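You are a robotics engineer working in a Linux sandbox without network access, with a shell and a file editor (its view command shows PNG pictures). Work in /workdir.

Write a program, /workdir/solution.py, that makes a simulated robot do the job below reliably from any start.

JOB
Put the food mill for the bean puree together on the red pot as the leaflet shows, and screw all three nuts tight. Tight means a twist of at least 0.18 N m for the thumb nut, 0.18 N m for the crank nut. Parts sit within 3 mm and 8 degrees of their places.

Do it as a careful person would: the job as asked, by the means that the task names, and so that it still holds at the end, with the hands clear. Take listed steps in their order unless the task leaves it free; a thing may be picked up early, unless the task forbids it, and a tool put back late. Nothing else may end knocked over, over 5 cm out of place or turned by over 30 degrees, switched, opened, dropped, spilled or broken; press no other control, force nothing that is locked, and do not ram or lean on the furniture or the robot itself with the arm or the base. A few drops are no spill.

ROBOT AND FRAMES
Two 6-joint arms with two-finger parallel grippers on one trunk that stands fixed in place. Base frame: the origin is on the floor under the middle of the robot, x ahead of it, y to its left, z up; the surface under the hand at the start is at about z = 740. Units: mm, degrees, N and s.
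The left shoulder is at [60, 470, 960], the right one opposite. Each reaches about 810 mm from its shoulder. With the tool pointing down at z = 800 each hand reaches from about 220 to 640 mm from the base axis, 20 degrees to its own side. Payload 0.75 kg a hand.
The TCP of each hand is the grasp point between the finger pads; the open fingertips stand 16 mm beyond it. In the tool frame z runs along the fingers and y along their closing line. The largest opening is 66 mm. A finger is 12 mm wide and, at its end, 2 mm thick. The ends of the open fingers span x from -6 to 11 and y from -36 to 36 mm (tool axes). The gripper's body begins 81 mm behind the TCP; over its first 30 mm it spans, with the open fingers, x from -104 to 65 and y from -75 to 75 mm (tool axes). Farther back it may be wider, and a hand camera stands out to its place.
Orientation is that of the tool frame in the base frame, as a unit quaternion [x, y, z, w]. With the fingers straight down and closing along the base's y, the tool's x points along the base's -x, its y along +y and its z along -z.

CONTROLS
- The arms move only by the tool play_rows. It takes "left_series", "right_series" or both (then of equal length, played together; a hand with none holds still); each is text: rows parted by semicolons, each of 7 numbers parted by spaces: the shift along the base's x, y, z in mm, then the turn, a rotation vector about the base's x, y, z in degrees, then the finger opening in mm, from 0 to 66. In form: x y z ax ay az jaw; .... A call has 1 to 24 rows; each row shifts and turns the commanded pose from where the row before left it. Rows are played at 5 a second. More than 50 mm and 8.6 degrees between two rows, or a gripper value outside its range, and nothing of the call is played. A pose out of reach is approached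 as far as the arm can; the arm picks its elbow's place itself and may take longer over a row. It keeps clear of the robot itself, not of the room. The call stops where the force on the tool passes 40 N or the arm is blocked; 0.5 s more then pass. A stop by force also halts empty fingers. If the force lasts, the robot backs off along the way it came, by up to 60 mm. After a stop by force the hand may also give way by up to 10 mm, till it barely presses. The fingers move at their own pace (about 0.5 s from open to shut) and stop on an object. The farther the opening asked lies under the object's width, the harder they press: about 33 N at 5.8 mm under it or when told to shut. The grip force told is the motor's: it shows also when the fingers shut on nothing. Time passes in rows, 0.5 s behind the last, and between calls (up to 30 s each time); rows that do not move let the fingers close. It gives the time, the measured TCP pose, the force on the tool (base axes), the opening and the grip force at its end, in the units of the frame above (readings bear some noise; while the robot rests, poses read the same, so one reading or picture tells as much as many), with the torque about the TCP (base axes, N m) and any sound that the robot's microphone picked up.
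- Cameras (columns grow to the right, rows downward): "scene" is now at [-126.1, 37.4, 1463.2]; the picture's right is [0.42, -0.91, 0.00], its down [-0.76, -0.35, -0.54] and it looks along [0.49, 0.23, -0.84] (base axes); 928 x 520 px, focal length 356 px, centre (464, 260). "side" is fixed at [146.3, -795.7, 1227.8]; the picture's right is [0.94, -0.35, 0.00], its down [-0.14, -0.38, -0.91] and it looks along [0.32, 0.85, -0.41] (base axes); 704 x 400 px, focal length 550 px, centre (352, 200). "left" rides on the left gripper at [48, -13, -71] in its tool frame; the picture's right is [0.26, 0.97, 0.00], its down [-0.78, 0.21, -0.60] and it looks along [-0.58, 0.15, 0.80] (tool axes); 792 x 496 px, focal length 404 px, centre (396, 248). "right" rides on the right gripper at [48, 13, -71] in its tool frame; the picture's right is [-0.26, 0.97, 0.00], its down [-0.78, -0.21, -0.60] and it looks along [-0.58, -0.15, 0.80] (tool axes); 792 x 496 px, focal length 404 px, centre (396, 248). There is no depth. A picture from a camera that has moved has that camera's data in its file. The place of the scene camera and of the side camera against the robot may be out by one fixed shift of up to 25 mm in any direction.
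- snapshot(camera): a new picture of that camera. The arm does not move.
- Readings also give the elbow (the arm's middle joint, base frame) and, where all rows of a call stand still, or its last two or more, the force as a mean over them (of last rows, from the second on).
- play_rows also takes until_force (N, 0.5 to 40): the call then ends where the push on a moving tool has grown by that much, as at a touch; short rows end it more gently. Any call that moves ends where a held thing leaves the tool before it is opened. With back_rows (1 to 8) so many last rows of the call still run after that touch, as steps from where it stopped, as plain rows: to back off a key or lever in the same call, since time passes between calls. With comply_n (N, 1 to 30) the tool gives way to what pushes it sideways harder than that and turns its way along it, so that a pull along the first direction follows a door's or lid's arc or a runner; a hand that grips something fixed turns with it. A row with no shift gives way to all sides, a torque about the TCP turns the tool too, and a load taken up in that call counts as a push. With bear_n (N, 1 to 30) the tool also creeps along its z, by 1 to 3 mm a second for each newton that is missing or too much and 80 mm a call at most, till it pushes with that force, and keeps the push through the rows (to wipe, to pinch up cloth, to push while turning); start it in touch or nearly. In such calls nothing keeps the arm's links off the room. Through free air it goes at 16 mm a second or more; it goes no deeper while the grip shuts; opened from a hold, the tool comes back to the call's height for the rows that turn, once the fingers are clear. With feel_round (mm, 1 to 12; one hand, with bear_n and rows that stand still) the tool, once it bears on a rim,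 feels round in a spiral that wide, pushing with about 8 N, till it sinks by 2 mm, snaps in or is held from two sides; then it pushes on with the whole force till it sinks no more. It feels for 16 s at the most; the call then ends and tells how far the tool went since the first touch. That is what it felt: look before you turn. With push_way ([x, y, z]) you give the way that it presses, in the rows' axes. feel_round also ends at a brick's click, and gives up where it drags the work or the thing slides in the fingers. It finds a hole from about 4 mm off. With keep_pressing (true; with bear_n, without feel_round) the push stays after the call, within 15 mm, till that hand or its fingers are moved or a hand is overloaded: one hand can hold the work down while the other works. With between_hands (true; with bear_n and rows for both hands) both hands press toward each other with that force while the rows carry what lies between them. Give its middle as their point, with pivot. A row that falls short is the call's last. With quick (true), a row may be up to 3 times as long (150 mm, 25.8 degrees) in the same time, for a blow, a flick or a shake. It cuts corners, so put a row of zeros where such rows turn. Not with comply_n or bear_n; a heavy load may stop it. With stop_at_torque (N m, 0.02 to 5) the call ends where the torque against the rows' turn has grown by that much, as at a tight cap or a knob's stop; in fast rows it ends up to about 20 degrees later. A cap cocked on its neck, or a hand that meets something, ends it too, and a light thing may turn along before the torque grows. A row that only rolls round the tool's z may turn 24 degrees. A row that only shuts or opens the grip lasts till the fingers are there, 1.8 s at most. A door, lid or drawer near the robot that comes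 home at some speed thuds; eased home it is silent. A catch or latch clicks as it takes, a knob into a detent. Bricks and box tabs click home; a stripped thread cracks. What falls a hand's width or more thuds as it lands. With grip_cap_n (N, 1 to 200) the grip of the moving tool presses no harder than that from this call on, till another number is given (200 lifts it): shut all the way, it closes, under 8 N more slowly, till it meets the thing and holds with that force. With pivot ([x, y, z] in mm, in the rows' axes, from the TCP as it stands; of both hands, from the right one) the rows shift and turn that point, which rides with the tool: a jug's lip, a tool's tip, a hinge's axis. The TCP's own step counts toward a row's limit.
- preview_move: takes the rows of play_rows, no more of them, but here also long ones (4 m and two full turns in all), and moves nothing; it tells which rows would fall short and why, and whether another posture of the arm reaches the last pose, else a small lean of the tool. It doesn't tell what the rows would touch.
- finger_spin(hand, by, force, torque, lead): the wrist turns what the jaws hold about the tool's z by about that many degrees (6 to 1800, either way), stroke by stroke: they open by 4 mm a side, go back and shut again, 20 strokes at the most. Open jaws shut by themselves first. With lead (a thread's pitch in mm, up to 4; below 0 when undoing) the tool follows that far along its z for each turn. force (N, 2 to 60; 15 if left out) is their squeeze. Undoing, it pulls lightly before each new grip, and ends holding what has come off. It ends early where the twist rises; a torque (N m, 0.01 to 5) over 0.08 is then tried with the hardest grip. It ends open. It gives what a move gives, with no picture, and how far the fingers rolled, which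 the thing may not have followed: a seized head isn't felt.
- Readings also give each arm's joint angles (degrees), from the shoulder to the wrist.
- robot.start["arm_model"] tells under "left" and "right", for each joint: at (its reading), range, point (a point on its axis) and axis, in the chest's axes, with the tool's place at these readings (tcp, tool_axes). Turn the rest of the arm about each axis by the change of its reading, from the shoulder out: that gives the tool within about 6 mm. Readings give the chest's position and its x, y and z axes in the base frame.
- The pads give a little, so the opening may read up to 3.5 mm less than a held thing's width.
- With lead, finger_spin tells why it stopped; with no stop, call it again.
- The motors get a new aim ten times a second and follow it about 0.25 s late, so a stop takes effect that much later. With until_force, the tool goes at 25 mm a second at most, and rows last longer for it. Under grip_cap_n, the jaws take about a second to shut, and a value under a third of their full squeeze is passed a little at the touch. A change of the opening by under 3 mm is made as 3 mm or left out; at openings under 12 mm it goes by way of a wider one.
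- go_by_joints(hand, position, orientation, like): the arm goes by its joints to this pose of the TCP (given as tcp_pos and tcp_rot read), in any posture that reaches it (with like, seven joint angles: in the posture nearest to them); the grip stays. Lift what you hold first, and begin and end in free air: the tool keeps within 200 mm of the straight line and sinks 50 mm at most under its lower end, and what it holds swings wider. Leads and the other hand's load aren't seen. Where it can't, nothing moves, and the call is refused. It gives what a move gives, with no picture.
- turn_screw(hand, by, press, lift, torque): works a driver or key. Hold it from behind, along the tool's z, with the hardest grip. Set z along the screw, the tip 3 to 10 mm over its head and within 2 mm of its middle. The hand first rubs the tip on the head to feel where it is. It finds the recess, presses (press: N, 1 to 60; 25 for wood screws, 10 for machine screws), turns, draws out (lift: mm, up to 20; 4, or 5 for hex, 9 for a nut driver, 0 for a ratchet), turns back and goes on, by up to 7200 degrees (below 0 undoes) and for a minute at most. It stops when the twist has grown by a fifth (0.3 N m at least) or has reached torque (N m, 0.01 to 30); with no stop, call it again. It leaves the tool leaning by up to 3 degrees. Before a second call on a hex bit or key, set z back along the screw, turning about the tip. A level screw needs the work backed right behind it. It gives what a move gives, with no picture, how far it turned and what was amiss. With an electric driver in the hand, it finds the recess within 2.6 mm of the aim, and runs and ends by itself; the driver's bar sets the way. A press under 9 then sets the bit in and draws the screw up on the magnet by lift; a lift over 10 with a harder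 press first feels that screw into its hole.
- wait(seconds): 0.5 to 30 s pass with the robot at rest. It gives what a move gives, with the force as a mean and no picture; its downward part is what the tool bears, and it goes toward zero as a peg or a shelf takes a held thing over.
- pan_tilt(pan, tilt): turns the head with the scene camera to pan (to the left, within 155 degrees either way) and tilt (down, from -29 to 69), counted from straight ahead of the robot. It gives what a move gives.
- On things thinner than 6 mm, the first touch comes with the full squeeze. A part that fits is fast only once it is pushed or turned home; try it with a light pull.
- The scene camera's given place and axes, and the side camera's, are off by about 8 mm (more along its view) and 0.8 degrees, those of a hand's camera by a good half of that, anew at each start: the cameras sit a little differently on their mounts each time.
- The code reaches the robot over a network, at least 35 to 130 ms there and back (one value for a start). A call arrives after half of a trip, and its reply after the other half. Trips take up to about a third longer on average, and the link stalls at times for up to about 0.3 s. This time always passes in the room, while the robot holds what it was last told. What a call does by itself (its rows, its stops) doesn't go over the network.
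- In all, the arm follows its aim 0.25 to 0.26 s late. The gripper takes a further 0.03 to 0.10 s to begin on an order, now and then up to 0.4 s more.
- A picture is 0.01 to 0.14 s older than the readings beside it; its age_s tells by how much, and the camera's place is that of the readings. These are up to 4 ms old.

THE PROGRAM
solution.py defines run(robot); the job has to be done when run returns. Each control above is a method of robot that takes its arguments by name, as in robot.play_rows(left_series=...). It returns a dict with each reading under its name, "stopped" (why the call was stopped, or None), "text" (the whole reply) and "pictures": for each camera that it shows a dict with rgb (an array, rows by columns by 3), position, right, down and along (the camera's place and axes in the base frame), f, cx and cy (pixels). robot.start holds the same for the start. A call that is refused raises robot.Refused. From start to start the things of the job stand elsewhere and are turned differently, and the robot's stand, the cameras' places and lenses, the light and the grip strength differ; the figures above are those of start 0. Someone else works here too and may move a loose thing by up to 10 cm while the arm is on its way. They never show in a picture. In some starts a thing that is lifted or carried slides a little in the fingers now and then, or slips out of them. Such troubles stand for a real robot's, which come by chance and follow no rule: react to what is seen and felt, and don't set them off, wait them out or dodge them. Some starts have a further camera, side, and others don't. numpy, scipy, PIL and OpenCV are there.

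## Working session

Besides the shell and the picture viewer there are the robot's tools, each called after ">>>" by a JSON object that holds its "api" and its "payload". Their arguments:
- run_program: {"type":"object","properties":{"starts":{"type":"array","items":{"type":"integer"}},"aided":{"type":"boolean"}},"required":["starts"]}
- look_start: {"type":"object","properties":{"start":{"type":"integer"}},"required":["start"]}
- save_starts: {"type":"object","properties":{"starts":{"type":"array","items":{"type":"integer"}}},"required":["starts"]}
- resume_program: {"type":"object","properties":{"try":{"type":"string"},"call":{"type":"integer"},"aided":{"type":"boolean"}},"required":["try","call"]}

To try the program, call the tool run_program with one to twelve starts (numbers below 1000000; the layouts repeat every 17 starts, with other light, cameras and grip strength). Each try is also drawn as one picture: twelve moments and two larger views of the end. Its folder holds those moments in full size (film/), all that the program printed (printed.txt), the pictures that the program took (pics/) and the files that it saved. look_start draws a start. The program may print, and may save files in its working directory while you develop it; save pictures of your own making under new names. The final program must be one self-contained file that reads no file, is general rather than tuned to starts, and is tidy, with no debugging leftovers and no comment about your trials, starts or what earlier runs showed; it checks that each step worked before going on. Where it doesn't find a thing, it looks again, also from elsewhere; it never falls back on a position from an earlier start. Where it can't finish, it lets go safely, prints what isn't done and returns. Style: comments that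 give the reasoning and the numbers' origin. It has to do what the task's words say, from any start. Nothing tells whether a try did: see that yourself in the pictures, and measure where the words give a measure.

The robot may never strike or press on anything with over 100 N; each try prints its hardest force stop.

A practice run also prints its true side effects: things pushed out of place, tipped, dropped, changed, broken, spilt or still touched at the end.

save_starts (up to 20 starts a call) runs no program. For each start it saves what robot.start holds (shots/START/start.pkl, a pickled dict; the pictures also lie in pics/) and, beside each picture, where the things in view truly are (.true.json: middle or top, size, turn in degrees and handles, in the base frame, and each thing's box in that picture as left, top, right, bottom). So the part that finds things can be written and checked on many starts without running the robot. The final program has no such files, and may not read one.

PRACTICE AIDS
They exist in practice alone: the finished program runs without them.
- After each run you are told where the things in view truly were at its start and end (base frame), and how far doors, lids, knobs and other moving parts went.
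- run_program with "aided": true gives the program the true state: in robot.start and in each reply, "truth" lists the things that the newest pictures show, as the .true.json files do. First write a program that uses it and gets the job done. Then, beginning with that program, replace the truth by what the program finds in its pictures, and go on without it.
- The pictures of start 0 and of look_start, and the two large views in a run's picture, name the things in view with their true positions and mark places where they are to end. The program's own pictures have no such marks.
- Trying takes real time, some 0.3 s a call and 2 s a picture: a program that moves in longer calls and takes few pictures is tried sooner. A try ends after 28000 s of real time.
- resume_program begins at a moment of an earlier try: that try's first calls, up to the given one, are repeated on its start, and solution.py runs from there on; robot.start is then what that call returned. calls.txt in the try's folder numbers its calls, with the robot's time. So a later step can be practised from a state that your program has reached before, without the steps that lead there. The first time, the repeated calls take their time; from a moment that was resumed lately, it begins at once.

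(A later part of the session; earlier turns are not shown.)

View /tmp/m.png

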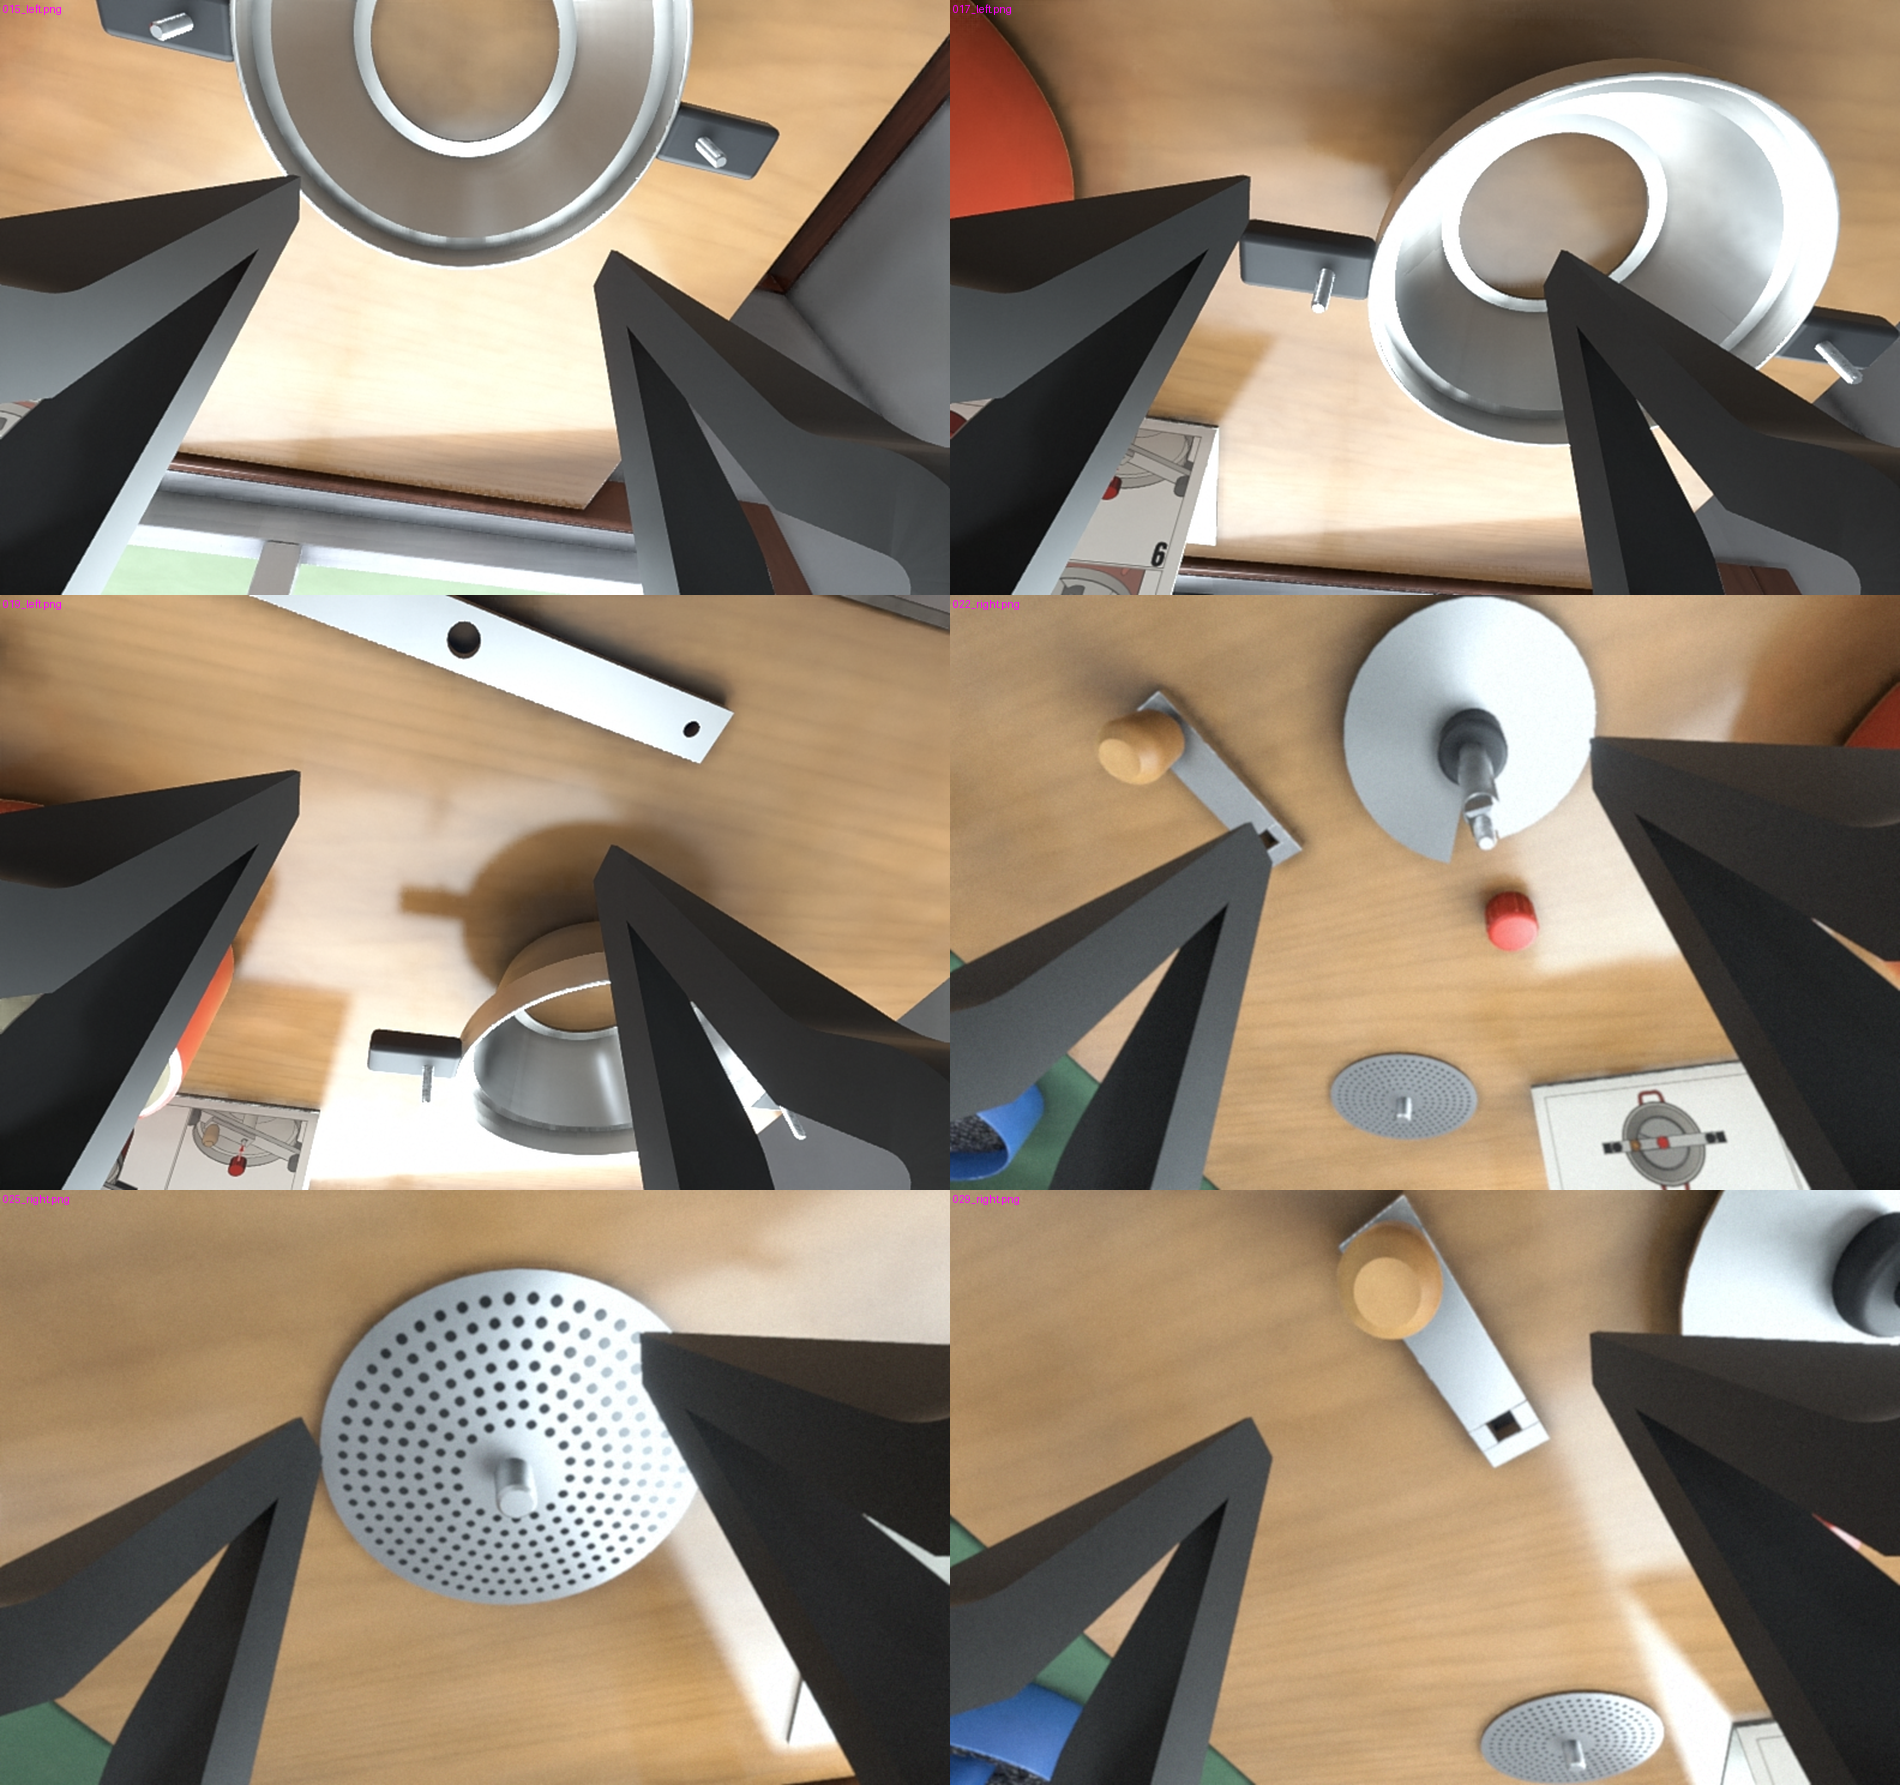

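>>> {"api": "save_starts", "payload": {"starts": [17,18,19,20,21,22,23,24,25,26,27,28,29,30,31,32,33]}}

```text
shots/17: start.pkl, pics/000_scene.true.json, pics/000_right.true.json, pics/000_left.true.json, pics/000_side.true.json
shots/18: start.pkl, pics/000_scene.true.json, pics/000_right.true.json, pics/000_left.true.json, pics/000_side.true.json
shots/19: start.pkl, pics/000_scene.true.json, pics/000_right.true.json, pics/000_left.true.json, pics/000_side.true.json
shots/20: start.pkl, pics/000_scene.true.json, pics/000_right.true.json, pics/000_left.true.json, pics/000_side.true.json
shots/21: start.pkl, pics/000_scene.true.json, pics/000_right.true.json, pics/000_left.true.json, pics/000_side.true.json
shots/22: start.pkl, pics/000_scene.true.json, pics/000_right.true.json, pics/000_left.true.json, pics/000_side.true.json
shots/23: start.pkl, pics/000_scene.true.json, pics/000_right.true.json, pics/000_left.true.json, pics/000_side.true.json
shots/24: start.pkl, pics/000_scene.true.json, pics/000_right.true.json, pics/000_left.true.json, pics/000_side.true.json
shots/25: start.pkl, pics/000_scene.true.json, pics/000_right.true.json, pics/000_left.true.json, pics/000_side.true.json
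shots/26: start.pkl, pics/000_scene.true.json, pics/000_right.true.json, pics/000_left.true.json, pics/000_side.true.json
shots/27: start.pkl, pics/000_scene.true.json, pics/000_right.true.json, pics/000_left.true.json, pics/000_side.true.json
shots/28: start.pkl, pics/000_scene.true.json, pics/000_right.true.json, pics/000_left.true.json, pics/000_side.true.json
shots/29: start.pkl, pics/000_scene.true.json, pics/000_right.true.json, pics/000_left.true.json, pics/000_side.true.json
shots/30: start.pkl, pics/000_scene.true.json, pics/000_right.true.json, pics/000_left.true.json, pics/000_side.true.json
shots/31: start.pkl, pics/000_scene.true.json, pics/000_right.true.json, pics/000_left.true.json, pics/000_side.true.json
shots/32: start.pkl, pics/000_scene.true.json, pics/000_right.true.json, pics/000_left.true.json, pics/000_side.true.json
shots/33: start.pkl, pics/000_scene.true.json, pics/000_right.true.json, pics/000_left.true.json, pics/000_side.true.json
```

```bash
cd /workdir; cat > /tmp/a.py <<'E'
import json,glob,pickle
import numpy as np
from scipy.spatial.transform import Rotation as Rot
from scipy.optimize import least_squares
for s in list(range(34)):
    d=pickle.load(open(f'shots/{s}/start.pkl','rb'))
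    line=f'{s:2d} '
    for c in ('scene','left','right'):
        P=d['pictures'][c]; Rc=np.array([P['right'],P['down'],P['along']]); p=np.array(P['position'])
        T=json.load(open(f'shots/{s}/pics/000_{c}.true.json'))['things']
        H,W=P['rgb'].shape[:2]
        X=[];U=[]
        for t in T:
            b=t['box']
            if t['name'] in('thumb nut','crank nut','spacer bush','sieve disc','enamel pot') and b[0]>0 and b[1]>0 and b[2]<W-1 and b[3]<H-1:
                if t['name']=='enamel pot' : continue
                x=np.array(t['centre']); 
                if t['name']=='sieve disc': x[2]=742
                X.append(x);U.append([(b[0]+b[2])/2,(b[1]+b[3])/2])
        if len(X):
            q=(np.array(X)-p)@Rc.T; u=q[:,:2]/q[:,2:]*P['f']+[P['cx'],P['cy']]
            e=np.array(U)-u
            line+=f"| {c} {W}x{H} f{P['f']:.0f} n{len(X)} {np.round(np.median(e,0)).astype(int)} "
        else: line+=f"| {c} f{P['f']:.0f}"
        if c!='scene':
            Rt=Rot.from_quat(d[c+'_tcp_rot']).as_matrix(); line+=str(np.round(Rt.T@(p-d[c+'_tcp_pos'])))+str(np.round(Rt.T@Rc[2],2))
    pot=[t['centre'] for t in json.load(open(f'shots/{s}/pics/000_scene.true.json'))['things'] if t['name']=='enamel pot']
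    print(line,pot[0][:2],'side' in d['pictures'], np.round(d['pictures']['scene']['position']))
E
python3 /tmp/a.py
```

```text
Traceback (most recent call last):
  File "/tmp/a.py", line 14, in <module>
    b=t['box']
      ~^^^^^^^
KeyError: 'box'
```

```bash
cd /workdir; sed -i "s/b=t\['box'\]/b=t.get('box',[0,0,0,0])/" /tmp/a.py; python3 /tmp/a.py
```

```text
 0 | scene 928x520 f356 n5 [ 1 -1] | left 792x496 f404 n1 [-2  0] [ 48. -14. -70.][-0.58  0.15  0.8 ]| right 792x496 f404 n2 [14  7] [ 49.  12. -71.][-0.58 -0.15  0.8 ] [450.0, 134.0] True [-126.   37. 1463.]
 1 | scene 928x520 f390 n5 [ 3 -7] | left f404[ 49. -13. -70.][-0.58  0.15  0.8 ]| right 792x496 f404 n4 [-9  0] [ 48.  14. -71.][-0.58 -0.15  0.8 ] [386.0, 275.0] True [-112.   26. 1474.]
 2 | scene 928x520 f404 n5 [-1 -5] | left f404[ 47. -13. -70.][-0.58  0.15  0.8 ]| right 792x496 f404 n3 [-5 13] [ 45.  11. -67.][-0.57 -0.15  0.8 ] [491.0, 64.0] True [-122.   15. 1460.]
 3 | scene 928x520 f350 n5 [ 1 -4] | left 792x496 f404 n1 [-6 10] [ 48. -12. -70.][-0.58  0.15  0.8 ]| right 792x496 f404 n5 [-5 -7] [ 47.  13. -71.][-0.58 -0.15  0.8 ] [519.0, 189.0] True [-104.    8. 1480.]
 4 | scene 928x520 f404 n5 [ 7 -4] | left f404[ 49. -12. -70.][-0.58  0.15  0.8 ]| right 792x496 f404 n5 [-8  3] [ 48.  14. -71.][-0.58 -0.15  0.8 ] [555.0, 130.0] True [-110.    3. 1472.]
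 5 | scene 928x520 f314 n5 [-1 -4] | left 792x496 f404 n1 [-8 -4] [ 48. -13. -70.][-0.58  0.15  0.8 ]| right 792x496 f404 n3 [-31   0] [ 48.  12. -71.][-0.58 -0.15  0.8 ] [516.0, 2.0] True [-1.22e+02 -1.00e+00  1.46e+03]
 6 | scene 928x520 f371 n5 [0 1] | left 792x496 f404 n1 [ 20 -19] [ 48. -12. -70.][-0.58  0.15  0.8 ]| right 792x496 f404 n3 [-23  27] [ 47.  13. -71.][-0.58 -0.15  0.8 ] [540.0, 115.0] True [-117.    9. 1465.]
 7 | scene 928x520 f384 n5 [ 0 -3] | left f404[ 49. -13. -70.][-0.58  0.15  0.8 ]| right f404[ 49.  13. -71.][-0.58 -0.15  0.8 ] [422.0, 83.0] True [-112.   -4. 1470.]
 8 | scene 928x520 f331 n5 [-8  3] | left 792x496 f404 n2 [-12  -1] [ 48. -12. -70.][-0.58  0.15  0.8 ]| right 792x496 f404 n5 [4 5] [ 47.  12. -71.][-0.58 -0.15  0.8 ] [591.0, 230.0] True [-102.    3. 1481.]
 9 | scene 928x520 f343 n5 [ 3 -4] | left f404[ 49. -13. -70.][-0.58  0.15  0.8 ]| right 792x496 f404 n2 [ 3 -4] [ 48.  13. -71.][-0.58 -0.15  0.8 ] [457.0, 260.0] True [-125.   24. 1459.]
10 | scene 928x520 f317 n5 [ 3 -1] | left 792x496 f404 n2 [7 8] [ 48. -12. -70.][-0.58  0.15  0.8 ]| right 792x496 f404 n3 [  5 -11] [ 47.  13. -71.][-0.58 -0.15  0.8 ] [474.0, 146.0] True [-105.   36. 1486.]
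11 | scene 928x520 f380 n5 [2 4] | left 792x496 f404 n1 [18 20] [ 49. -12. -70.][-0.58  0.15  0.8 ]| right 792x496 f404 n4 [  0 -21] [ 47.  14. -71.][-0.58 -0.15  0.8 ] [551.0, 195.0] True [-112.   34. 1476.]
12 | scene 928x520 f346 n5 [ 1 -4] | left 792x496 f404 n1 [28 25] [ 49. -14. -70.][-0.58  0.15  0.8 ]| right 792x496 f404 n5 [ -5 -12] [ 49.  13. -71.][-0.58 -0.15  0.8 ] [532.0, 190.0] True [-113.   16. 1470.]
13 | scene 928x520 f331 n5 [ 0 -7] | left f404[ 47. -13. -70.][-0.58  0.15  0.8 ]| right 792x496 f404 n5 [ 15 -13] [ 48.  12. -71.][-0.58 -0.15  0.8 ] [538.0, 220.0] True [-1.040e+02  1.000e+00  1.479e+03]
14 | scene 928x520 f364 n5 [ 3 -6] | left 792x496 f404 n1 [-5 -3] [ 49. -13. -70.][-0.58  0.15  0.8 ]| right 792x496 f404 n5 [14  0] [ 49.  13. -71.][-0.58 -0.15  0.8 ] [517.0, 263.0] True [-109.   33. 1480.]
15 | scene 928x520 f412 n5 [ 9 -7] | left f404[ 48. -13. -70.][-0.58  0.15  0.8 ]| right 792x496 f404 n3 [19 11] [ 49.  13. -71.][-0.58 -0.15  0.8 ] [525.0, 84.0] True [-100.   14. 1487.]
16 | scene 928x520 f380 n5 [-2  1] | left 792x496 f404 n1 [-12 -11] [ 49. -13. -70.][-0.58  0.15  0.8 ]| right 792x496 f404 n2 [-15  -8] [ 49.  14. -71.][-0.58 -0.15  0.8 ] [430.0, 199.0] True [-115.   37. 1474.]
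17 | scene 928x520 f381 n5 [ 4 -1] | left 792x496 f404 n2 [ 8 -1] [ 47. -12. -69.][-0.58  0.15  0.8 ]| right 792x496 f404 n2 [11 14] [ 48.  14. -71.][-0.58 -0.15  0.8 ] [450.0, 134.0] True [-128.   24. 1457.]
18 | scene 928x520 f376 n5 [-4 -1] | left f404[ 50. -12. -69.][-0.58  0.15  0.8 ]| right 792x496 f404 n4 [-18   7] [ 47.  13. -71.][-0.58 -0.15  0.8 ] [386.0, 275.0] True [-119.   51. 1478.]
19 | scene 928x520 f341 n5 [0 1] | left f404[ 49. -13. -70.][-0.58  0.15  0.8 ]| right 792x496 f404 n3 [13 13] [ 49.  13. -71.][-0.58 -0.15  0.8 ] [491.0, 64.0] True [-119.   -9. 1463.]
20 | scene 928x520 f412 n5 [0 5] | left 792x496 f404 n2 [ 3 13] [ 49. -12. -70.][-0.58  0.15  0.8 ]| right 792x496 f404 n5 [-1 -6] [ 48.  14. -71.][-0.58 -0.15  0.8 ] [519.0, 189.0] True [-115.    8. 1466.]
21 | scene 928x520 f378 n5 [-6  2] | left f404[ 48. -12. -70.][-0.58  0.15  0.8 ]| right 792x496 f404 n4 [-6  0] [ 47.  13. -71.][-0.58 -0.15  0.8 ] [555.0, 130.0] True [-112.   12. 1470.]
22 | scene 928x520 f388 n5 [ 6 -4] | left 792x496 f404 n1 [0 0] [ 49. -13. -70.][-0.58  0.15  0.8 ]| right 792x496 f404 n3 [-30  -6] [ 49.  14. -71.][-0.58 -0.15  0.8 ] [516.0, 2.0] True [-104.  -15. 1481.]
23 | scene 928x520 f422 n5 [10 -2] | left f404[ 49. -13. -70.][-0.58  0.15  0.8 ]| right 792x496 f404 n4 [-18  31] [ 49.  13. -71.][-0.58 -0.15  0.8 ] [540.0, 115.0] True [-109.    8. 1473.]
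24 | scene 928x520 f329 n5 [-5 -5] | left f404[ 48. -13. -70.][-0.58  0.15  0.8 ]| right 792x496 f404 n2 [  4 -17] [ 49.  12. -70.][-0.57 -0.15  0.8 ] [422.0, 83.0] True [-132.   28. 1456.]
25 | scene 928x520 f374 n5 [-1 -6] | left 792x496 f404 n2 [1 2] [ 48. -14. -70.][-0.58  0.15  0.8 ]| right 792x496 f404 n5 [-1 -5] [ 49.  12. -71.][-0.58 -0.15  0.8 ] [591.0, 230.0] True [-100.   31. 1491.]
26 | scene 928x520 f391 n5 [  3 -10] | left f404[ 47. -13. -70.][-0.58  0.16  0.8 ]| right 792x496 f404 n2 [-2 -2] [ 48.  12. -71.][-0.58 -0.15  0.8 ] [457.0, 260.0] True [-113.   27. 1472.]
27 | scene 928x520 f345 n5 [ 2 -2] | left 792x496 f404 n2 [2 5] [ 49. -14. -70.][-0.58  0.15  0.8 ]| right 792x496 f404 n4 [-1 -7] [ 49.  13. -71.][-0.58 -0.15  0.8 ] [474.0, 146.0] True [-101.   14. 1484.]
28 | scene 928x520 f371 n5 [-7  2] | left 792x496 f404 n2 [18 23] [ 47. -13. -70.][-0.58  0.15  0.8 ]| right 792x496 f404 n4 [ -8 -14] [ 48.  12. -71.][-0.58 -0.15  0.8 ] [551.0, 195.0] True [-106.   18. 1479.]
29 | scene 928x520 f310 n4 [1 7] | left 792x496 f404 n2 [26 33] [ 49. -12. -70.][-0.58  0.15  0.8 ]| right 792x496 f404 n5 [ -3 -13] [ 48.  13. -71.][-0.58 -0.15  0.8 ] [532.0, 190.0] True [-103.   15. 1482.]
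30 | scene 928x520 f380 n5 [ 3 -3] | left 792x496 f404 n2 [-39 -26] [ 48. -13. -70.][-0.58  0.15  0.8 ]| right 792x496 f404 n3 [18 -8] [ 49.  12. -71.][-0.58 -0.16  0.8 ] [538.0, 220.0] True [-118.   20. 1466.]
31 | scene 928x520 f402 n5 [ 4 -2] | left 792x496 f404 n1 [-25 -14] [ 49. -13. -70.][-0.58  0.15  0.8 ]| right 792x496 f404 n3 [12 -1] [ 49.  13. -71.][-0.58 -0.15  0.8 ] [517.0, 264.0] True [-103.    5. 1481.]
32 | scene 928x520 f325 n5 [ 4 -4] | left f404[ 47. -12. -70.][-0.58  0.15  0.8 ]| right 792x496 f404 n4 [8 9] [ 47.  12. -71.][-0.58 -0.15  0.8 ] [525.0, 84.0] True [-115.   34. 1472.]
33 | scene 928x520 f326 n5 [ 1 -3] | left 792x496 f404 n1 [-2 -9] [ 49. -13. -70.][-0.58  0.15  0.8 ]| right 792x496 f404 n2 [-13  -3] [ 49.  13. -71.][-0.58 -0.15  0.8 ] [430.0, 200.0] True [-121.   32. 1466.]
```

```bash
cd /workdir; cat > dev/base0.py <<'E'
import numpy as np, json, pickle
from scipy.spatial.transform import Rotation as Rot
R0=np.diag([-1.,1,-1])
def Rz(a): return Rot.from_euler('z',a,degrees=True).as_matrix()
def Ry(a): return Rot.from_euler('y',a,degrees=True).as_matrix()
def Rx(a): return Rot.from_euler('x',a,degrees=True).as_matrix()
def rv(R): return Rot.from_matrix(R).as_rotvec(degrees=True)
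def RV(v): return Rot.from_rotvec(np.array(v,float),degrees=True).as_matrix()
np.set_printoptions(suppress=True,linewidth=200)
class B:
    def __init__(s,robot):
        s.r=robot; s.last=dict(robot.start); s.jaw={'left':66,'right':66}; s.log=[]
        s.cmd={h:s.pose(h) for h in ('left','right')}; s.T={}; s.upd(robot.start); s.n=0
    def pose(s,h):
        return np.array(s.last[h+'_tcp_pos']),Rot.from_quat(s.last[h+'_tcp_rot']).as_matrix()
    def upd(s,o):
        s.last.update(o)
        for t in o.get('truth',[]): s.T.setdefault(t['name'],[]).append(t)
        return o
    def tr(s,n): return s.T[n][-1]
    def go(s,h,p,R,jaw=None,step=30,still=0,quiet=False,**kw):
        p0,Ra=s.cmd[h]
        if jaw is not None: s.jaw[h]=jaw
        d=np.array(p)-p0; r=rv(R@Ra.T)
        n=int(max(1,np.ceil(np.linalg.norm(d)/step),np.ceil(np.linalg.norm(r)/8)))
        rows=[' '.join('%.3f'%v for v in [*(d/n),*(r/n),s.jaw[h]])]*n+['0 0 0 0 0 0 %.1f'%s.jaw[h]]*still
        while rows:
            o=s.upd(s.r.play_rows(**{h+'_series':';'.join(rows[:24])},**kw)); rows=rows[24:]
            if o['stopped']: break
        s.cmd[h]=(np.array(p,float),R)
        p1,R1=s.pose(h)
        if not quiet: print(h[0],'go',np.round(p,1),'err',np.round(p1-p,1),np.round(rv(R1@R.T),1),'F',o[h+'_wrist_force'],o[h+'_gripper_width'],o['stopped'] or '')
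        if o['stopped'] or not o['text'].startswith('t:'): print(o['text'].split('t:')[0])
        return o
    def snap(s,c,tag=''):
        o=s.upd(s.r.snapshot(camera=c)); P=o['pictures'][c]
        s.log.append(dict(cam=c,tag=tag,P={k:v for k,v in P.items()},rd={k:v for k,v in s.last.items() if k not in('pictures','text')}))
        return o
    def save(s): pickle.dump(s.log,open('log.pkl','wb'))
CAM={'left':(np.array([48,-13,-71.]),np.array([-0.58,0.15,0.80])),'right':(np.array([48,13,-71.]),np.array([-0.58,-0.15,0.80]))}
E
cat dev/base0.py > solution.py; cat >> solution.py <<'E'
def run(robot):
    b=B(robot); h='right'
    b.go('left',[330,400,1030],R0)
    c=np.array(b.tr('sieve disc')['centre'],float); c[2]=742
    p=np.array([330,-250,900.])
    b.go(h,p,R0)
    b.go(h,p,R0); b.go(h,p,R0,still=5)
    for ax in range(3):
        for sg in (1,-1):
            for i in range(6):
                p[ax]+=sg*1.5; b.go(h,p,R0)
    # views of the sieve
    rng=np.random.default_rng(1)
    n=0
    while n<36:
        yaw=rng.uniform(-100,130); R=RV([*rng.uniform(-28,28,2),0])@Rz(yaw)@R0
        dist=rng.uniform(150,260)
        a=CAM[h][1]+np.array([0.25,0,0.15]); a/=np.linalg.norm(a)
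        p=c-R@a*dist-R@CAM[h][0]
        w=p-200*R[:,2]-[60,-470,960]
        if p[2]<840 or np.linalg.norm(w)>580 or np.linalg.norm(w[:2])<200: continue
        n+=1
        b.go(h,p,R,still=2); b.snap(h)
    # backlash: same pose from different sides
    p=c+[-10,0,130]
    for d in ([30,0,0],[-30,0,0],[0,30,0],[0,-30,0],[0,0,30],[0,0,-30]):
        b.go(h,p+d,R0,quiet=True); b.go(h,p,R0,still=2); b.snap(h,'bl')
    for d in ([8,0,0],[-8,0,0],[0,8,0],[0,-8,0],[0,0,8],[0,0,-8]):
        b.go(h,p,RV(d)@R0,quiet=True); b.go(h,p,R0,still=2); b.snap(h,'bl')
    b.save()
E
```

```text
(no output)
```

>>> {"api": "run_program", "payload": {"starts": [14], "aided": true}}

```text
start 14: the program ran to its end; ended at 178 s after 148 calls; force stops 0; side effects: none; picture: runs/005_start14/film.png
truly, at the start (base frame, mm): enamel pot middle [517.0, 263.0, 782.0], turned -84.0 degrees; mill bowl middle [480.0, 583.0, 790.0], turned 94.0 degrees; sieve disc middle [310.0, -152.0, 749.0], turned 47.0 degrees; mill paddle middle [588.0, 33.0, 792.0], turned -122.0 degrees; spacer bush middle [340.0, 36.0, 761.0], turned -169.0 degrees; bridge bar middle [316.0, 405.0, 745.0], turned -91.0 degrees; crank middle [320.0, 96.0, 763.0], turned 10.0 degrees; thumb nut middle [538.0, -137.0, 749.0], turned 4.0 degrees; thumb nut middle [429.0, 67.0, 749.0], turned -176.0 degrees; crank nut middle [379.0, -24.0, 751.0], turned -124.0 degrees
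truly, at the end (base frame, mm): enamel pot middle [517.0, 263.0, 782.0], turned -84.0 degrees; mill bowl middle [480.0, 583.0, 790.0], turned 94.0 degrees; sieve disc middle [310.0, -152.0, 749.0], turned 47.0 degrees; mill paddle middle [588.0, 33.0, 792.0], turned -122.0 degrees; spacer bush middle [340.0, 36.0, 761.0], turned -169.0 degrees; bridge bar middle [316.0, 405.0, 745.0], turned -91.0 degrees; crank middle [320.0, 96.0, 763.0], turned 10.0 degrees; thumb nut middle [538.0, -137.0, 749.0], turned 4.0 degrees; thumb nut middle [429.0, 67.0, 749.0], turned -176.0 degrees; crank nut middle [379.0, -24.0, 751.0], turned -124.0 degrees; rice pan middle [362.0, -514.0, 761.0], turned -90.0 degrees; bean pan middle [560.0, -498.0, 761.0], turned -90.0 degrees
66.0 
r go [ 246.3 -168.   875.2] err [-0.1 -1.5  2.8] [-0.8 -0.7 -0. ] F [4.2, 4.6, -1.4] 66.0 
r go [272.5 -97.9 888.1] err [-1.1 -4.3  4.8] [-1.  -0.9  0.8] F [-2.7, -6.8, 1.4] 66.0 
r go [ 306.  -193.3  880.1] err [-1.6  1.7  9.5] [ 1.1 -0.5 -0.6] F [-0.4, 0.8, 1.4] 66.0 
r go [ 253.  -110.6  897.9] err [-2.  -3.   4.7] [0.6 0.4 0.3] F [-1.9, -6.1, -0.5] 66.0 
r go [ 340.6 -182.4  841. ] err [-2.   1.4  8.4] [-0.4 -1.4 -0.3] F [1.1, 1.1, 1.9] 66.0 
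r go [ 270.8 -140.2  858.6] err [-0.3 -2.2  1. ] [ 0.1  1.6 -0.5] F [4.7, 5.8, -2.5] 66.0 
r go [ 232.9 -167.3  889.5] err [ 0.3 -1.4  2.6] [-0.3  1.9 -0.3] F [2.0, 5.8, -0.9] 66.0 
r go [ 332.6 -190.6  871.8] err [-4.7 -2.8  4.2] [-0.4  2.3  0.1] F [-6.5, -3.9, -0.2] 66.0 
r go [ 247.9 -159.5  841.4] err [-0.7 -4.1  6.9] [ 0.  -0.9  0.5] F [-0.9, -3.1, 1.8] 66.0 
r go [ 319.2 -131.8  874.7] err [-3.2 -0.6  4.9] [ 0.6  1.  -0.4] F [-4.2, -4.3, 0.8] 66.0 
r go [ 213.5 -143.6  885.9] err [ 0.3 -0.4  2.9] [-0.7  2.1 -0.3] F [1.4, 7.1, -1.8] 66.0 
r go [ 285.4 -179.2  872.2] err [-1.1  0.3  2.4] [0.3 1.1 0.3] F [4.5, 5.6, -2.4] 66.0 
r go [349.8 -94.8 852.7] err [-4.4 -1.   4.6] [-1.4 -0.5  1.1] F [-6.0, -7.2, 0.0] 66.0 
r go [ 276.  -181.2  857.9] err [-1.5  0.4  4.8] [-0.7 -0.4 -0.4] F [2.6, 5.4, -2.7] 66.0 
r go [291.5 -93.9 853.6] err [-1.3 -3.8  7. ] [-1.7 -0.8  0.6] F [-2.5, -5.4, -0.2] 66.0 
r go [ 347.  -199.9  885.1] err [-4.5 -1.   7. ] [ 0.3  0.4 -0.8] F [-4.4, -1.6, 1.4] 66.0 
r go [ 300. -152.  872.] err [-1.2 -0.9  1.8] [0.3 0.5 0.6] F [4.8, 5.4, -1.4] 66.0 
r go [ 300. -152.  872.] err [-4.1 -3.4  6.4] [0.6 0.1 0.1] F [-3.4, -4.7, 0.7] 66.0 
r go [ 300. -152.  872.] err [-2.   1.5  0.4] [ 0.1  0.3 -0.2] F [3.9, 7.0, -2.2] 66.0 
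r go [ 300. -152.  872.] err [-1.1 -2.4  6.7] [0.5 0.  0.3] F [-3.6, -5.1, -0.2] 66.0 
r go [ 300. -152.  872.] err [ 1.2  1.  11.1] [ 1.1 -0.3  0.3] F [0.7, 1.4, 2.7] 66.0 
r go [ 300. -152.  872.] err [-3.3 -5.3 -0.5] [-0.5  0.8  0.3] F [0.1, -0.7, -3.7] 66.0 
r go [ 300. -152.  872.] err [-1.6 -3.4  8. ] [0.5 0.2 0.2] F [-3.2, -5.4, -0.4] 66.0 
r go [ 300. -152.  872.] err [-1.1 -0.2  2.6] [ 0.   0.2 -0.2] F [3.5, 6.4, -1.9] 66.0 
r go [ 300. -152.  872.] err [ 0.1 -0.9  2.1] [0.3 0.6 0.3] F [4.7, 5.9, -1.2] 66.0 
r go [ 300. -152.  872.] err [-3.6 -3.2  6.7] [0.6 0.  0. ] F [-4.2, -4.7, 0.3] 66.0 
r go [ 300. -152.  872.] err [-3.5 -2.8  6.9] [0.6 0.  0.5] F [-3.2, -4.3, 1.1] 66.0 
r go [ 300. -152.  872.] err [-3.2 -2.2  6.9] [ 0.3  0.1 -0.1] F [-3.6, -4.6, 0.0] 66.0
```

```bash
cd /workdir; ls runs; head -60 runs/*_start14/printed.txt; ls runs/*_start14/
```

```text
002_start6
003_start0
005_start14
l go [ 330  400 1030] err [ 1.4 -2.7  2.4] [0.  0.2 0.2] F [6.0, -2.5, 2.1] 66.0 
r go [ 330. -250.  900.] err [-1.8 -1.7  3.5] [ 0.2  0.5 -0.1] F [4.9, 4.6, -1.4] 66.0 
r go [ 330. -250.  900.] err [-2.6 -2.1  2.7] [0.2 0.5 0. ] F [4.5, 5.3, -1.1] 66.0 
r go [ 330. -250.  900.] err [-2.7 -2.3  2.7] [ 0.2  0.5 -0.1] F [5.0, 4.2, -0.8] 66.0 
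r go [ 331.5 -250.   900. ] err [-4.2 -2.4  2.7] [0.2 0.5 0. ] F [1.7, 2.6, -1.3] 66.0 
r go [ 333. -250.  900.] err [-5.7 -3.1  3. ] [0.2 0.6 0. ] F [-2.4, -0.2, -1.7] 66.0 
r go [ 334.5 -250.   900. ] err [-6.3 -3.9  3.3] [0.2 0.6 0. ] F [-2.1, -1.3, -2.3] 66.0 
r go [ 336. -250.  900.] err [-5.9 -4.3  4.3] [0.3 0.5 0. ] F [-3.6, -2.0, -1.7] 66.0 
r go [ 337.5 -250.   900. ] err [-5.6 -3.2  5.3] [0.5 0.2 0. ] F [-4.4, -3.3, -1.4] 66.0 
r go [ 339. -250.  900.] err [-6.4 -2.6  5.7] [0.5 0.2 0. ] F [-4.9, -2.3, -0.5] 66.0 
r go [ 337.5 -250.   900. ] err [-4.7 -2.5  5.8] [0.5 0.2 0. ] F [-4.1, -3.3, -0.9] 66.0 
r go [ 336. -250.  900.] err [-3.2 -2.5  5.9] [0.5 0.2 0. ] F [0.4, 0.7, 0.4] 66.0 
r go [ 334.5 -250.   900. ] err [-1.7 -2.4  5.9] [0.5 0.2 0. ] F [2.7, 2.3, 0.7] 66.0 
r go [ 333. -250.  900.] err [-0.5 -2.6  5.6] [0.5 0.2 0. ] F [5.0, 3.0, 0.6] 66.0 
r go [ 331.5 -250.   900. ] err [-0.5 -2.6  4.4] [0.3 0.5 0.2] F [5.7, 2.5, -0.3] 66.0 
r go [ 330. -250.  900.] err [-1.2 -2.7  3.1] [0.3 0.5 0.1] F [5.7, 2.5, -1.0] 66.0 
r go [ 330.  -248.5  900. ] err [-2.3 -3.7  3.1] [0.3 0.5 0.1] F [4.4, 2.2, -2.4] 66.0 
r go [ 330. -247.  900.] err [-3.5 -4.1  2.9] [0.3 0.6 0.2] F [2.7, 0.2, -1.0] 66.0 
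r go [ 330.  -245.5  900. ] err [-3.9 -5.2  3. ] [0.2 0.6 0.1] F [0.5, -0.8, -2.0] 66.0 
r go [ 330. -244.  900.] err [-4.3 -5.8  3.6] [0.2 0.6 0.2] F [-1.4, -2.2, -1.6] 66.0 
r go [ 330.  -242.5  900. ] err [-4.2 -6.   4.1] [0.3 0.5 0.2] F [-2.9, -3.7, -0.6] 66.0 
r go [ 330. -241.  900.] err [-3.8 -5.2  5.8] [0.5 0.2 0.2] F [-3.9, -4.3, -0.8] 66.0 
r go [ 330.  -242.5  900. ] err [-3.8 -3.6  5.8] [0.5 0.2 0.2] F [-1.3, -2.8, 0.1] 66.0 
r go [ 330. -244.  900.] err [-3.7 -2.1  5.9] [0.5 0.2 0.2] F [0.1, -0.6, 1.0] 66.0 
r go [ 330.  -245.5  900. ] err [-3.  -0.4  5.9] [0.6 0.1 0.1] F [2.4, 2.2, 0.7] 66.0 
r go [ 330. -247.  900.] err [-2.6 -0.3  5.2] [0.6 0.2 0. ] F [3.2, 3.2, 0.9] 66.0 
r go [ 330.  -248.5  900. ] err [-2.1 -0.3  4.8] [0.6 0.2 0. ] F [3.9, 2.7, 0.0] 66.0 
r go [ 330. -250.  900.] err [-3.1 -0.8  3.1] [0.3 0.5 0. ] F [3.8, 4.4, -0.1] 66.0 
r go [ 330.  -250.   901.5] err [-3.9 -1.3  1.8] [0.2 0.7 0. ] F [3.0, 3.3, -2.3] 66.0 
r go [ 330. -250.  903.] err [-4.4 -1.7  0.6] [0.1 0.8 0. ] F [2.1, 2.9, -1.9] 66.0 
r go [ 330.  -250.   904.5] err [-4.7 -2.7 -0.3] [0.  0.9 0. ] F [1.1, 2.3, -3.1] 66.0 
r go [ 330. -250.  906.] err [-5.3 -3.1 -0.9] [-0.1  1.1  0. ] F [-0.4, 1.0, -3.6] 66.0 
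r go [ 330.  -250.   907.5] err [-5.3 -3.1 -1.5] [-0.1  1.   0. ] F [0.6, 0.8, -3.8] 66.0 
r go [ 330. -250.  909.] err [-5.9 -3.4 -1.2] [-0.1  1.   0. ] F [0.1, -0.4, -4.4] 66.0 
r go [ 330.  -250.   907.5] err [-5.5 -3.1  0.5] [-0.1  1.   0. ] F [-0.3, 0.6, -2.7] 66.0 
r go [ 330. -250.  906.] err [-4.2 -2.2  2. ] [0.2 0.7 0. ] F [1.8, 1.2, -1.0] 66.0 
r go [ 330.  -250.   904.5] err [-3.5 -1.9  3.7] [0.3 0.5 0. ] F [1.9, 3.2, -1.1] 66.0 
r go [ 330. -250.  903.] err [-2.7 -1.3  4.9] [0.5 0.3 0. ] F [0.7, 1.0, 0.2] 66.0 
r go [ 330.  -250.   901.5] err [-2.  -0.6  6.5] [0.7 0.  0. ] F [1.9, 2.4, 1.4] 66.0 
r go [ 330. -250.  900.] err [-1.9 -0.6  7.7] [0.7 0.  0. ] F [1.2, 1.8, 1.5] 66.0 
r go [ 216.1 -206.9  875.1] err [-1.2 -2.   7.1] [0.2 0.2 0.3] F [3.3, 4.1, -1.2] 66.0 
r go [ 339.  -122.7  847.6] err [-4.8 -3.9  1.8] [ 0.2 -0.6  0.3] F [-5.6, -6.7, 0.1] 66.0 
r go [314.1 -89.3 852.7] err [-1.9 -2.8  2.3] [ 0.6  0.4 -1.1] F [-5.7, -8.1, 1.0] 66.0 
r go [ 279.1 -162.7  855.5] err [-1.2 -3.   1.2] [-0.4 -0.2 -0. ] F [4.8, 5.0, -1.7] 66.0 
r go [ 272.9 -141.8  913.2] err [-2.8 -5.6  3.6] [ 0.1  1.6 -0.7] F [-4.4, -6.1, -0.9] 66.0 
r go [ 287.2 -201.5  901.5] err [-2.3 -0.7  0.7] [0.3 1.6 0. ] F [4.3, 4.5, -1.0] 66.0 
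r go [ 291.8 -182.1  888.5] err [-2.9 -4.4  3.8] [-0.2  1.9 -0.6] F [-2.2, -3.4, 0.2] 66.0 
r go [ 345.4 -164.1  891.7] err [-3.1 -0.5 -2.4] [-1.2 -0.3  0.3] F [5.8, 4.8, -1.4] 66.0 
r go [ 336.6 -210.9  843.3] err [-5.6 -1.2  5. ] [-0.1  2.3  0.4] F [-5.3, -2.3, 0.9] 66.0 
r go [ 254.6 -148.1  868.6] err [-1.2 -4.7  4. ] [-0.6  2.1  0.3] F [-2.2, -5.9, 0.1] 66.0 
r go [ 322.2 -229.   887.5] err [-1.1  0.5  8.3] [1.  1.  0.2] F [-1.3, -0.2, 2.4] 66.0 
r go [ 306.6 -140.   889.1] err [-3.  -4.6  3.7] [-1.4 -0.8 -0.1] F [-3.0, -6.1, 0.8] 66.0 
r go [ 329.3 -148.4  878.1] err [-2.  -3.2  3.7] [ 0.4  1.6 -1.1] F [-5.2, -5.0, 1.3] 66.0 
r go [ 316.  -123.   856.6] err [-1.6 -3.  -0.7] [0.  0.4 0.1] F [2.0, 2.8, -1.1] 66.0 
r go [ 313.8 -182.9  846. ] err [-3.9 -0.7  0.7] [ 0.3  1.2 -0.4] F [5.7, 4.4, -2.7] 66.0 
r go [ 280.4 -102.2  860. ] err [-2.4 -4.4  3.1] [-0.4 -0.7  0.5] F [-1.7, -5.0, -0.2] 66.0 
r go [ 347.  -224.4  869.6] err [-6.6 -1.9  5.4] [-0.8  2.3  0.5] F [-5.7, -2.0, -0.4] 66.0 
r go [ 306.9 -198.3  856.1] err [-1.7 -2.5  1.9] [0.6 1.4 0.4] F [5.6, 2.1, -2.7] 66.0 
r go [ 248.1 -179.3  878.5] err [-1.  -2.   2.9] [0.4 0.5 0.8] F [4.8, 4.2, -2.2] 66.0 
r go [ 339.2 -105.9  840.4] err [-2.8 -2.4  3.8] [ 0.5  0.2 -0.5] F [-6.3, -8.3, 0.9] 66.0 
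calls.txt
film
film.png
log.pkl
pics
printed.txt
solution.py
```

```bash
cd /workdir; cat > /tmp/rect.py <<'E'
import pickle,numpy as np,cv2
L=pickle.load(open('runs/005_start14/log.pkl','rb'))
out=[]
for e in L[:6]:
    P=e['P']; Rc=np.array([P['right'],P['down'],P['along']]); K=np.array([[P['f'],0,P['cx']],[0,P['f'],P['cy']],[0,0,1]])
    s=0.3; o=np.array([310-90,-152-90,743])-P['position']
    H=K@Rc@np.array([[s,0,o[0]],[0,s,o[1]],[0,0,o[2]]])
    out.append(cv2.warpPerspective(P['rgb'],H,(600,600),flags=cv2.WARP_INVERSE_MAP|cv2.INTER_CUBIC))
cv2.imwrite('/tmp/m.png',np.vstack([np.hstack(out[:3]),np.hstack(out[3:])])[...,::-1])
E
python3 /tmp/rect.py
```

```text
(no output)
```

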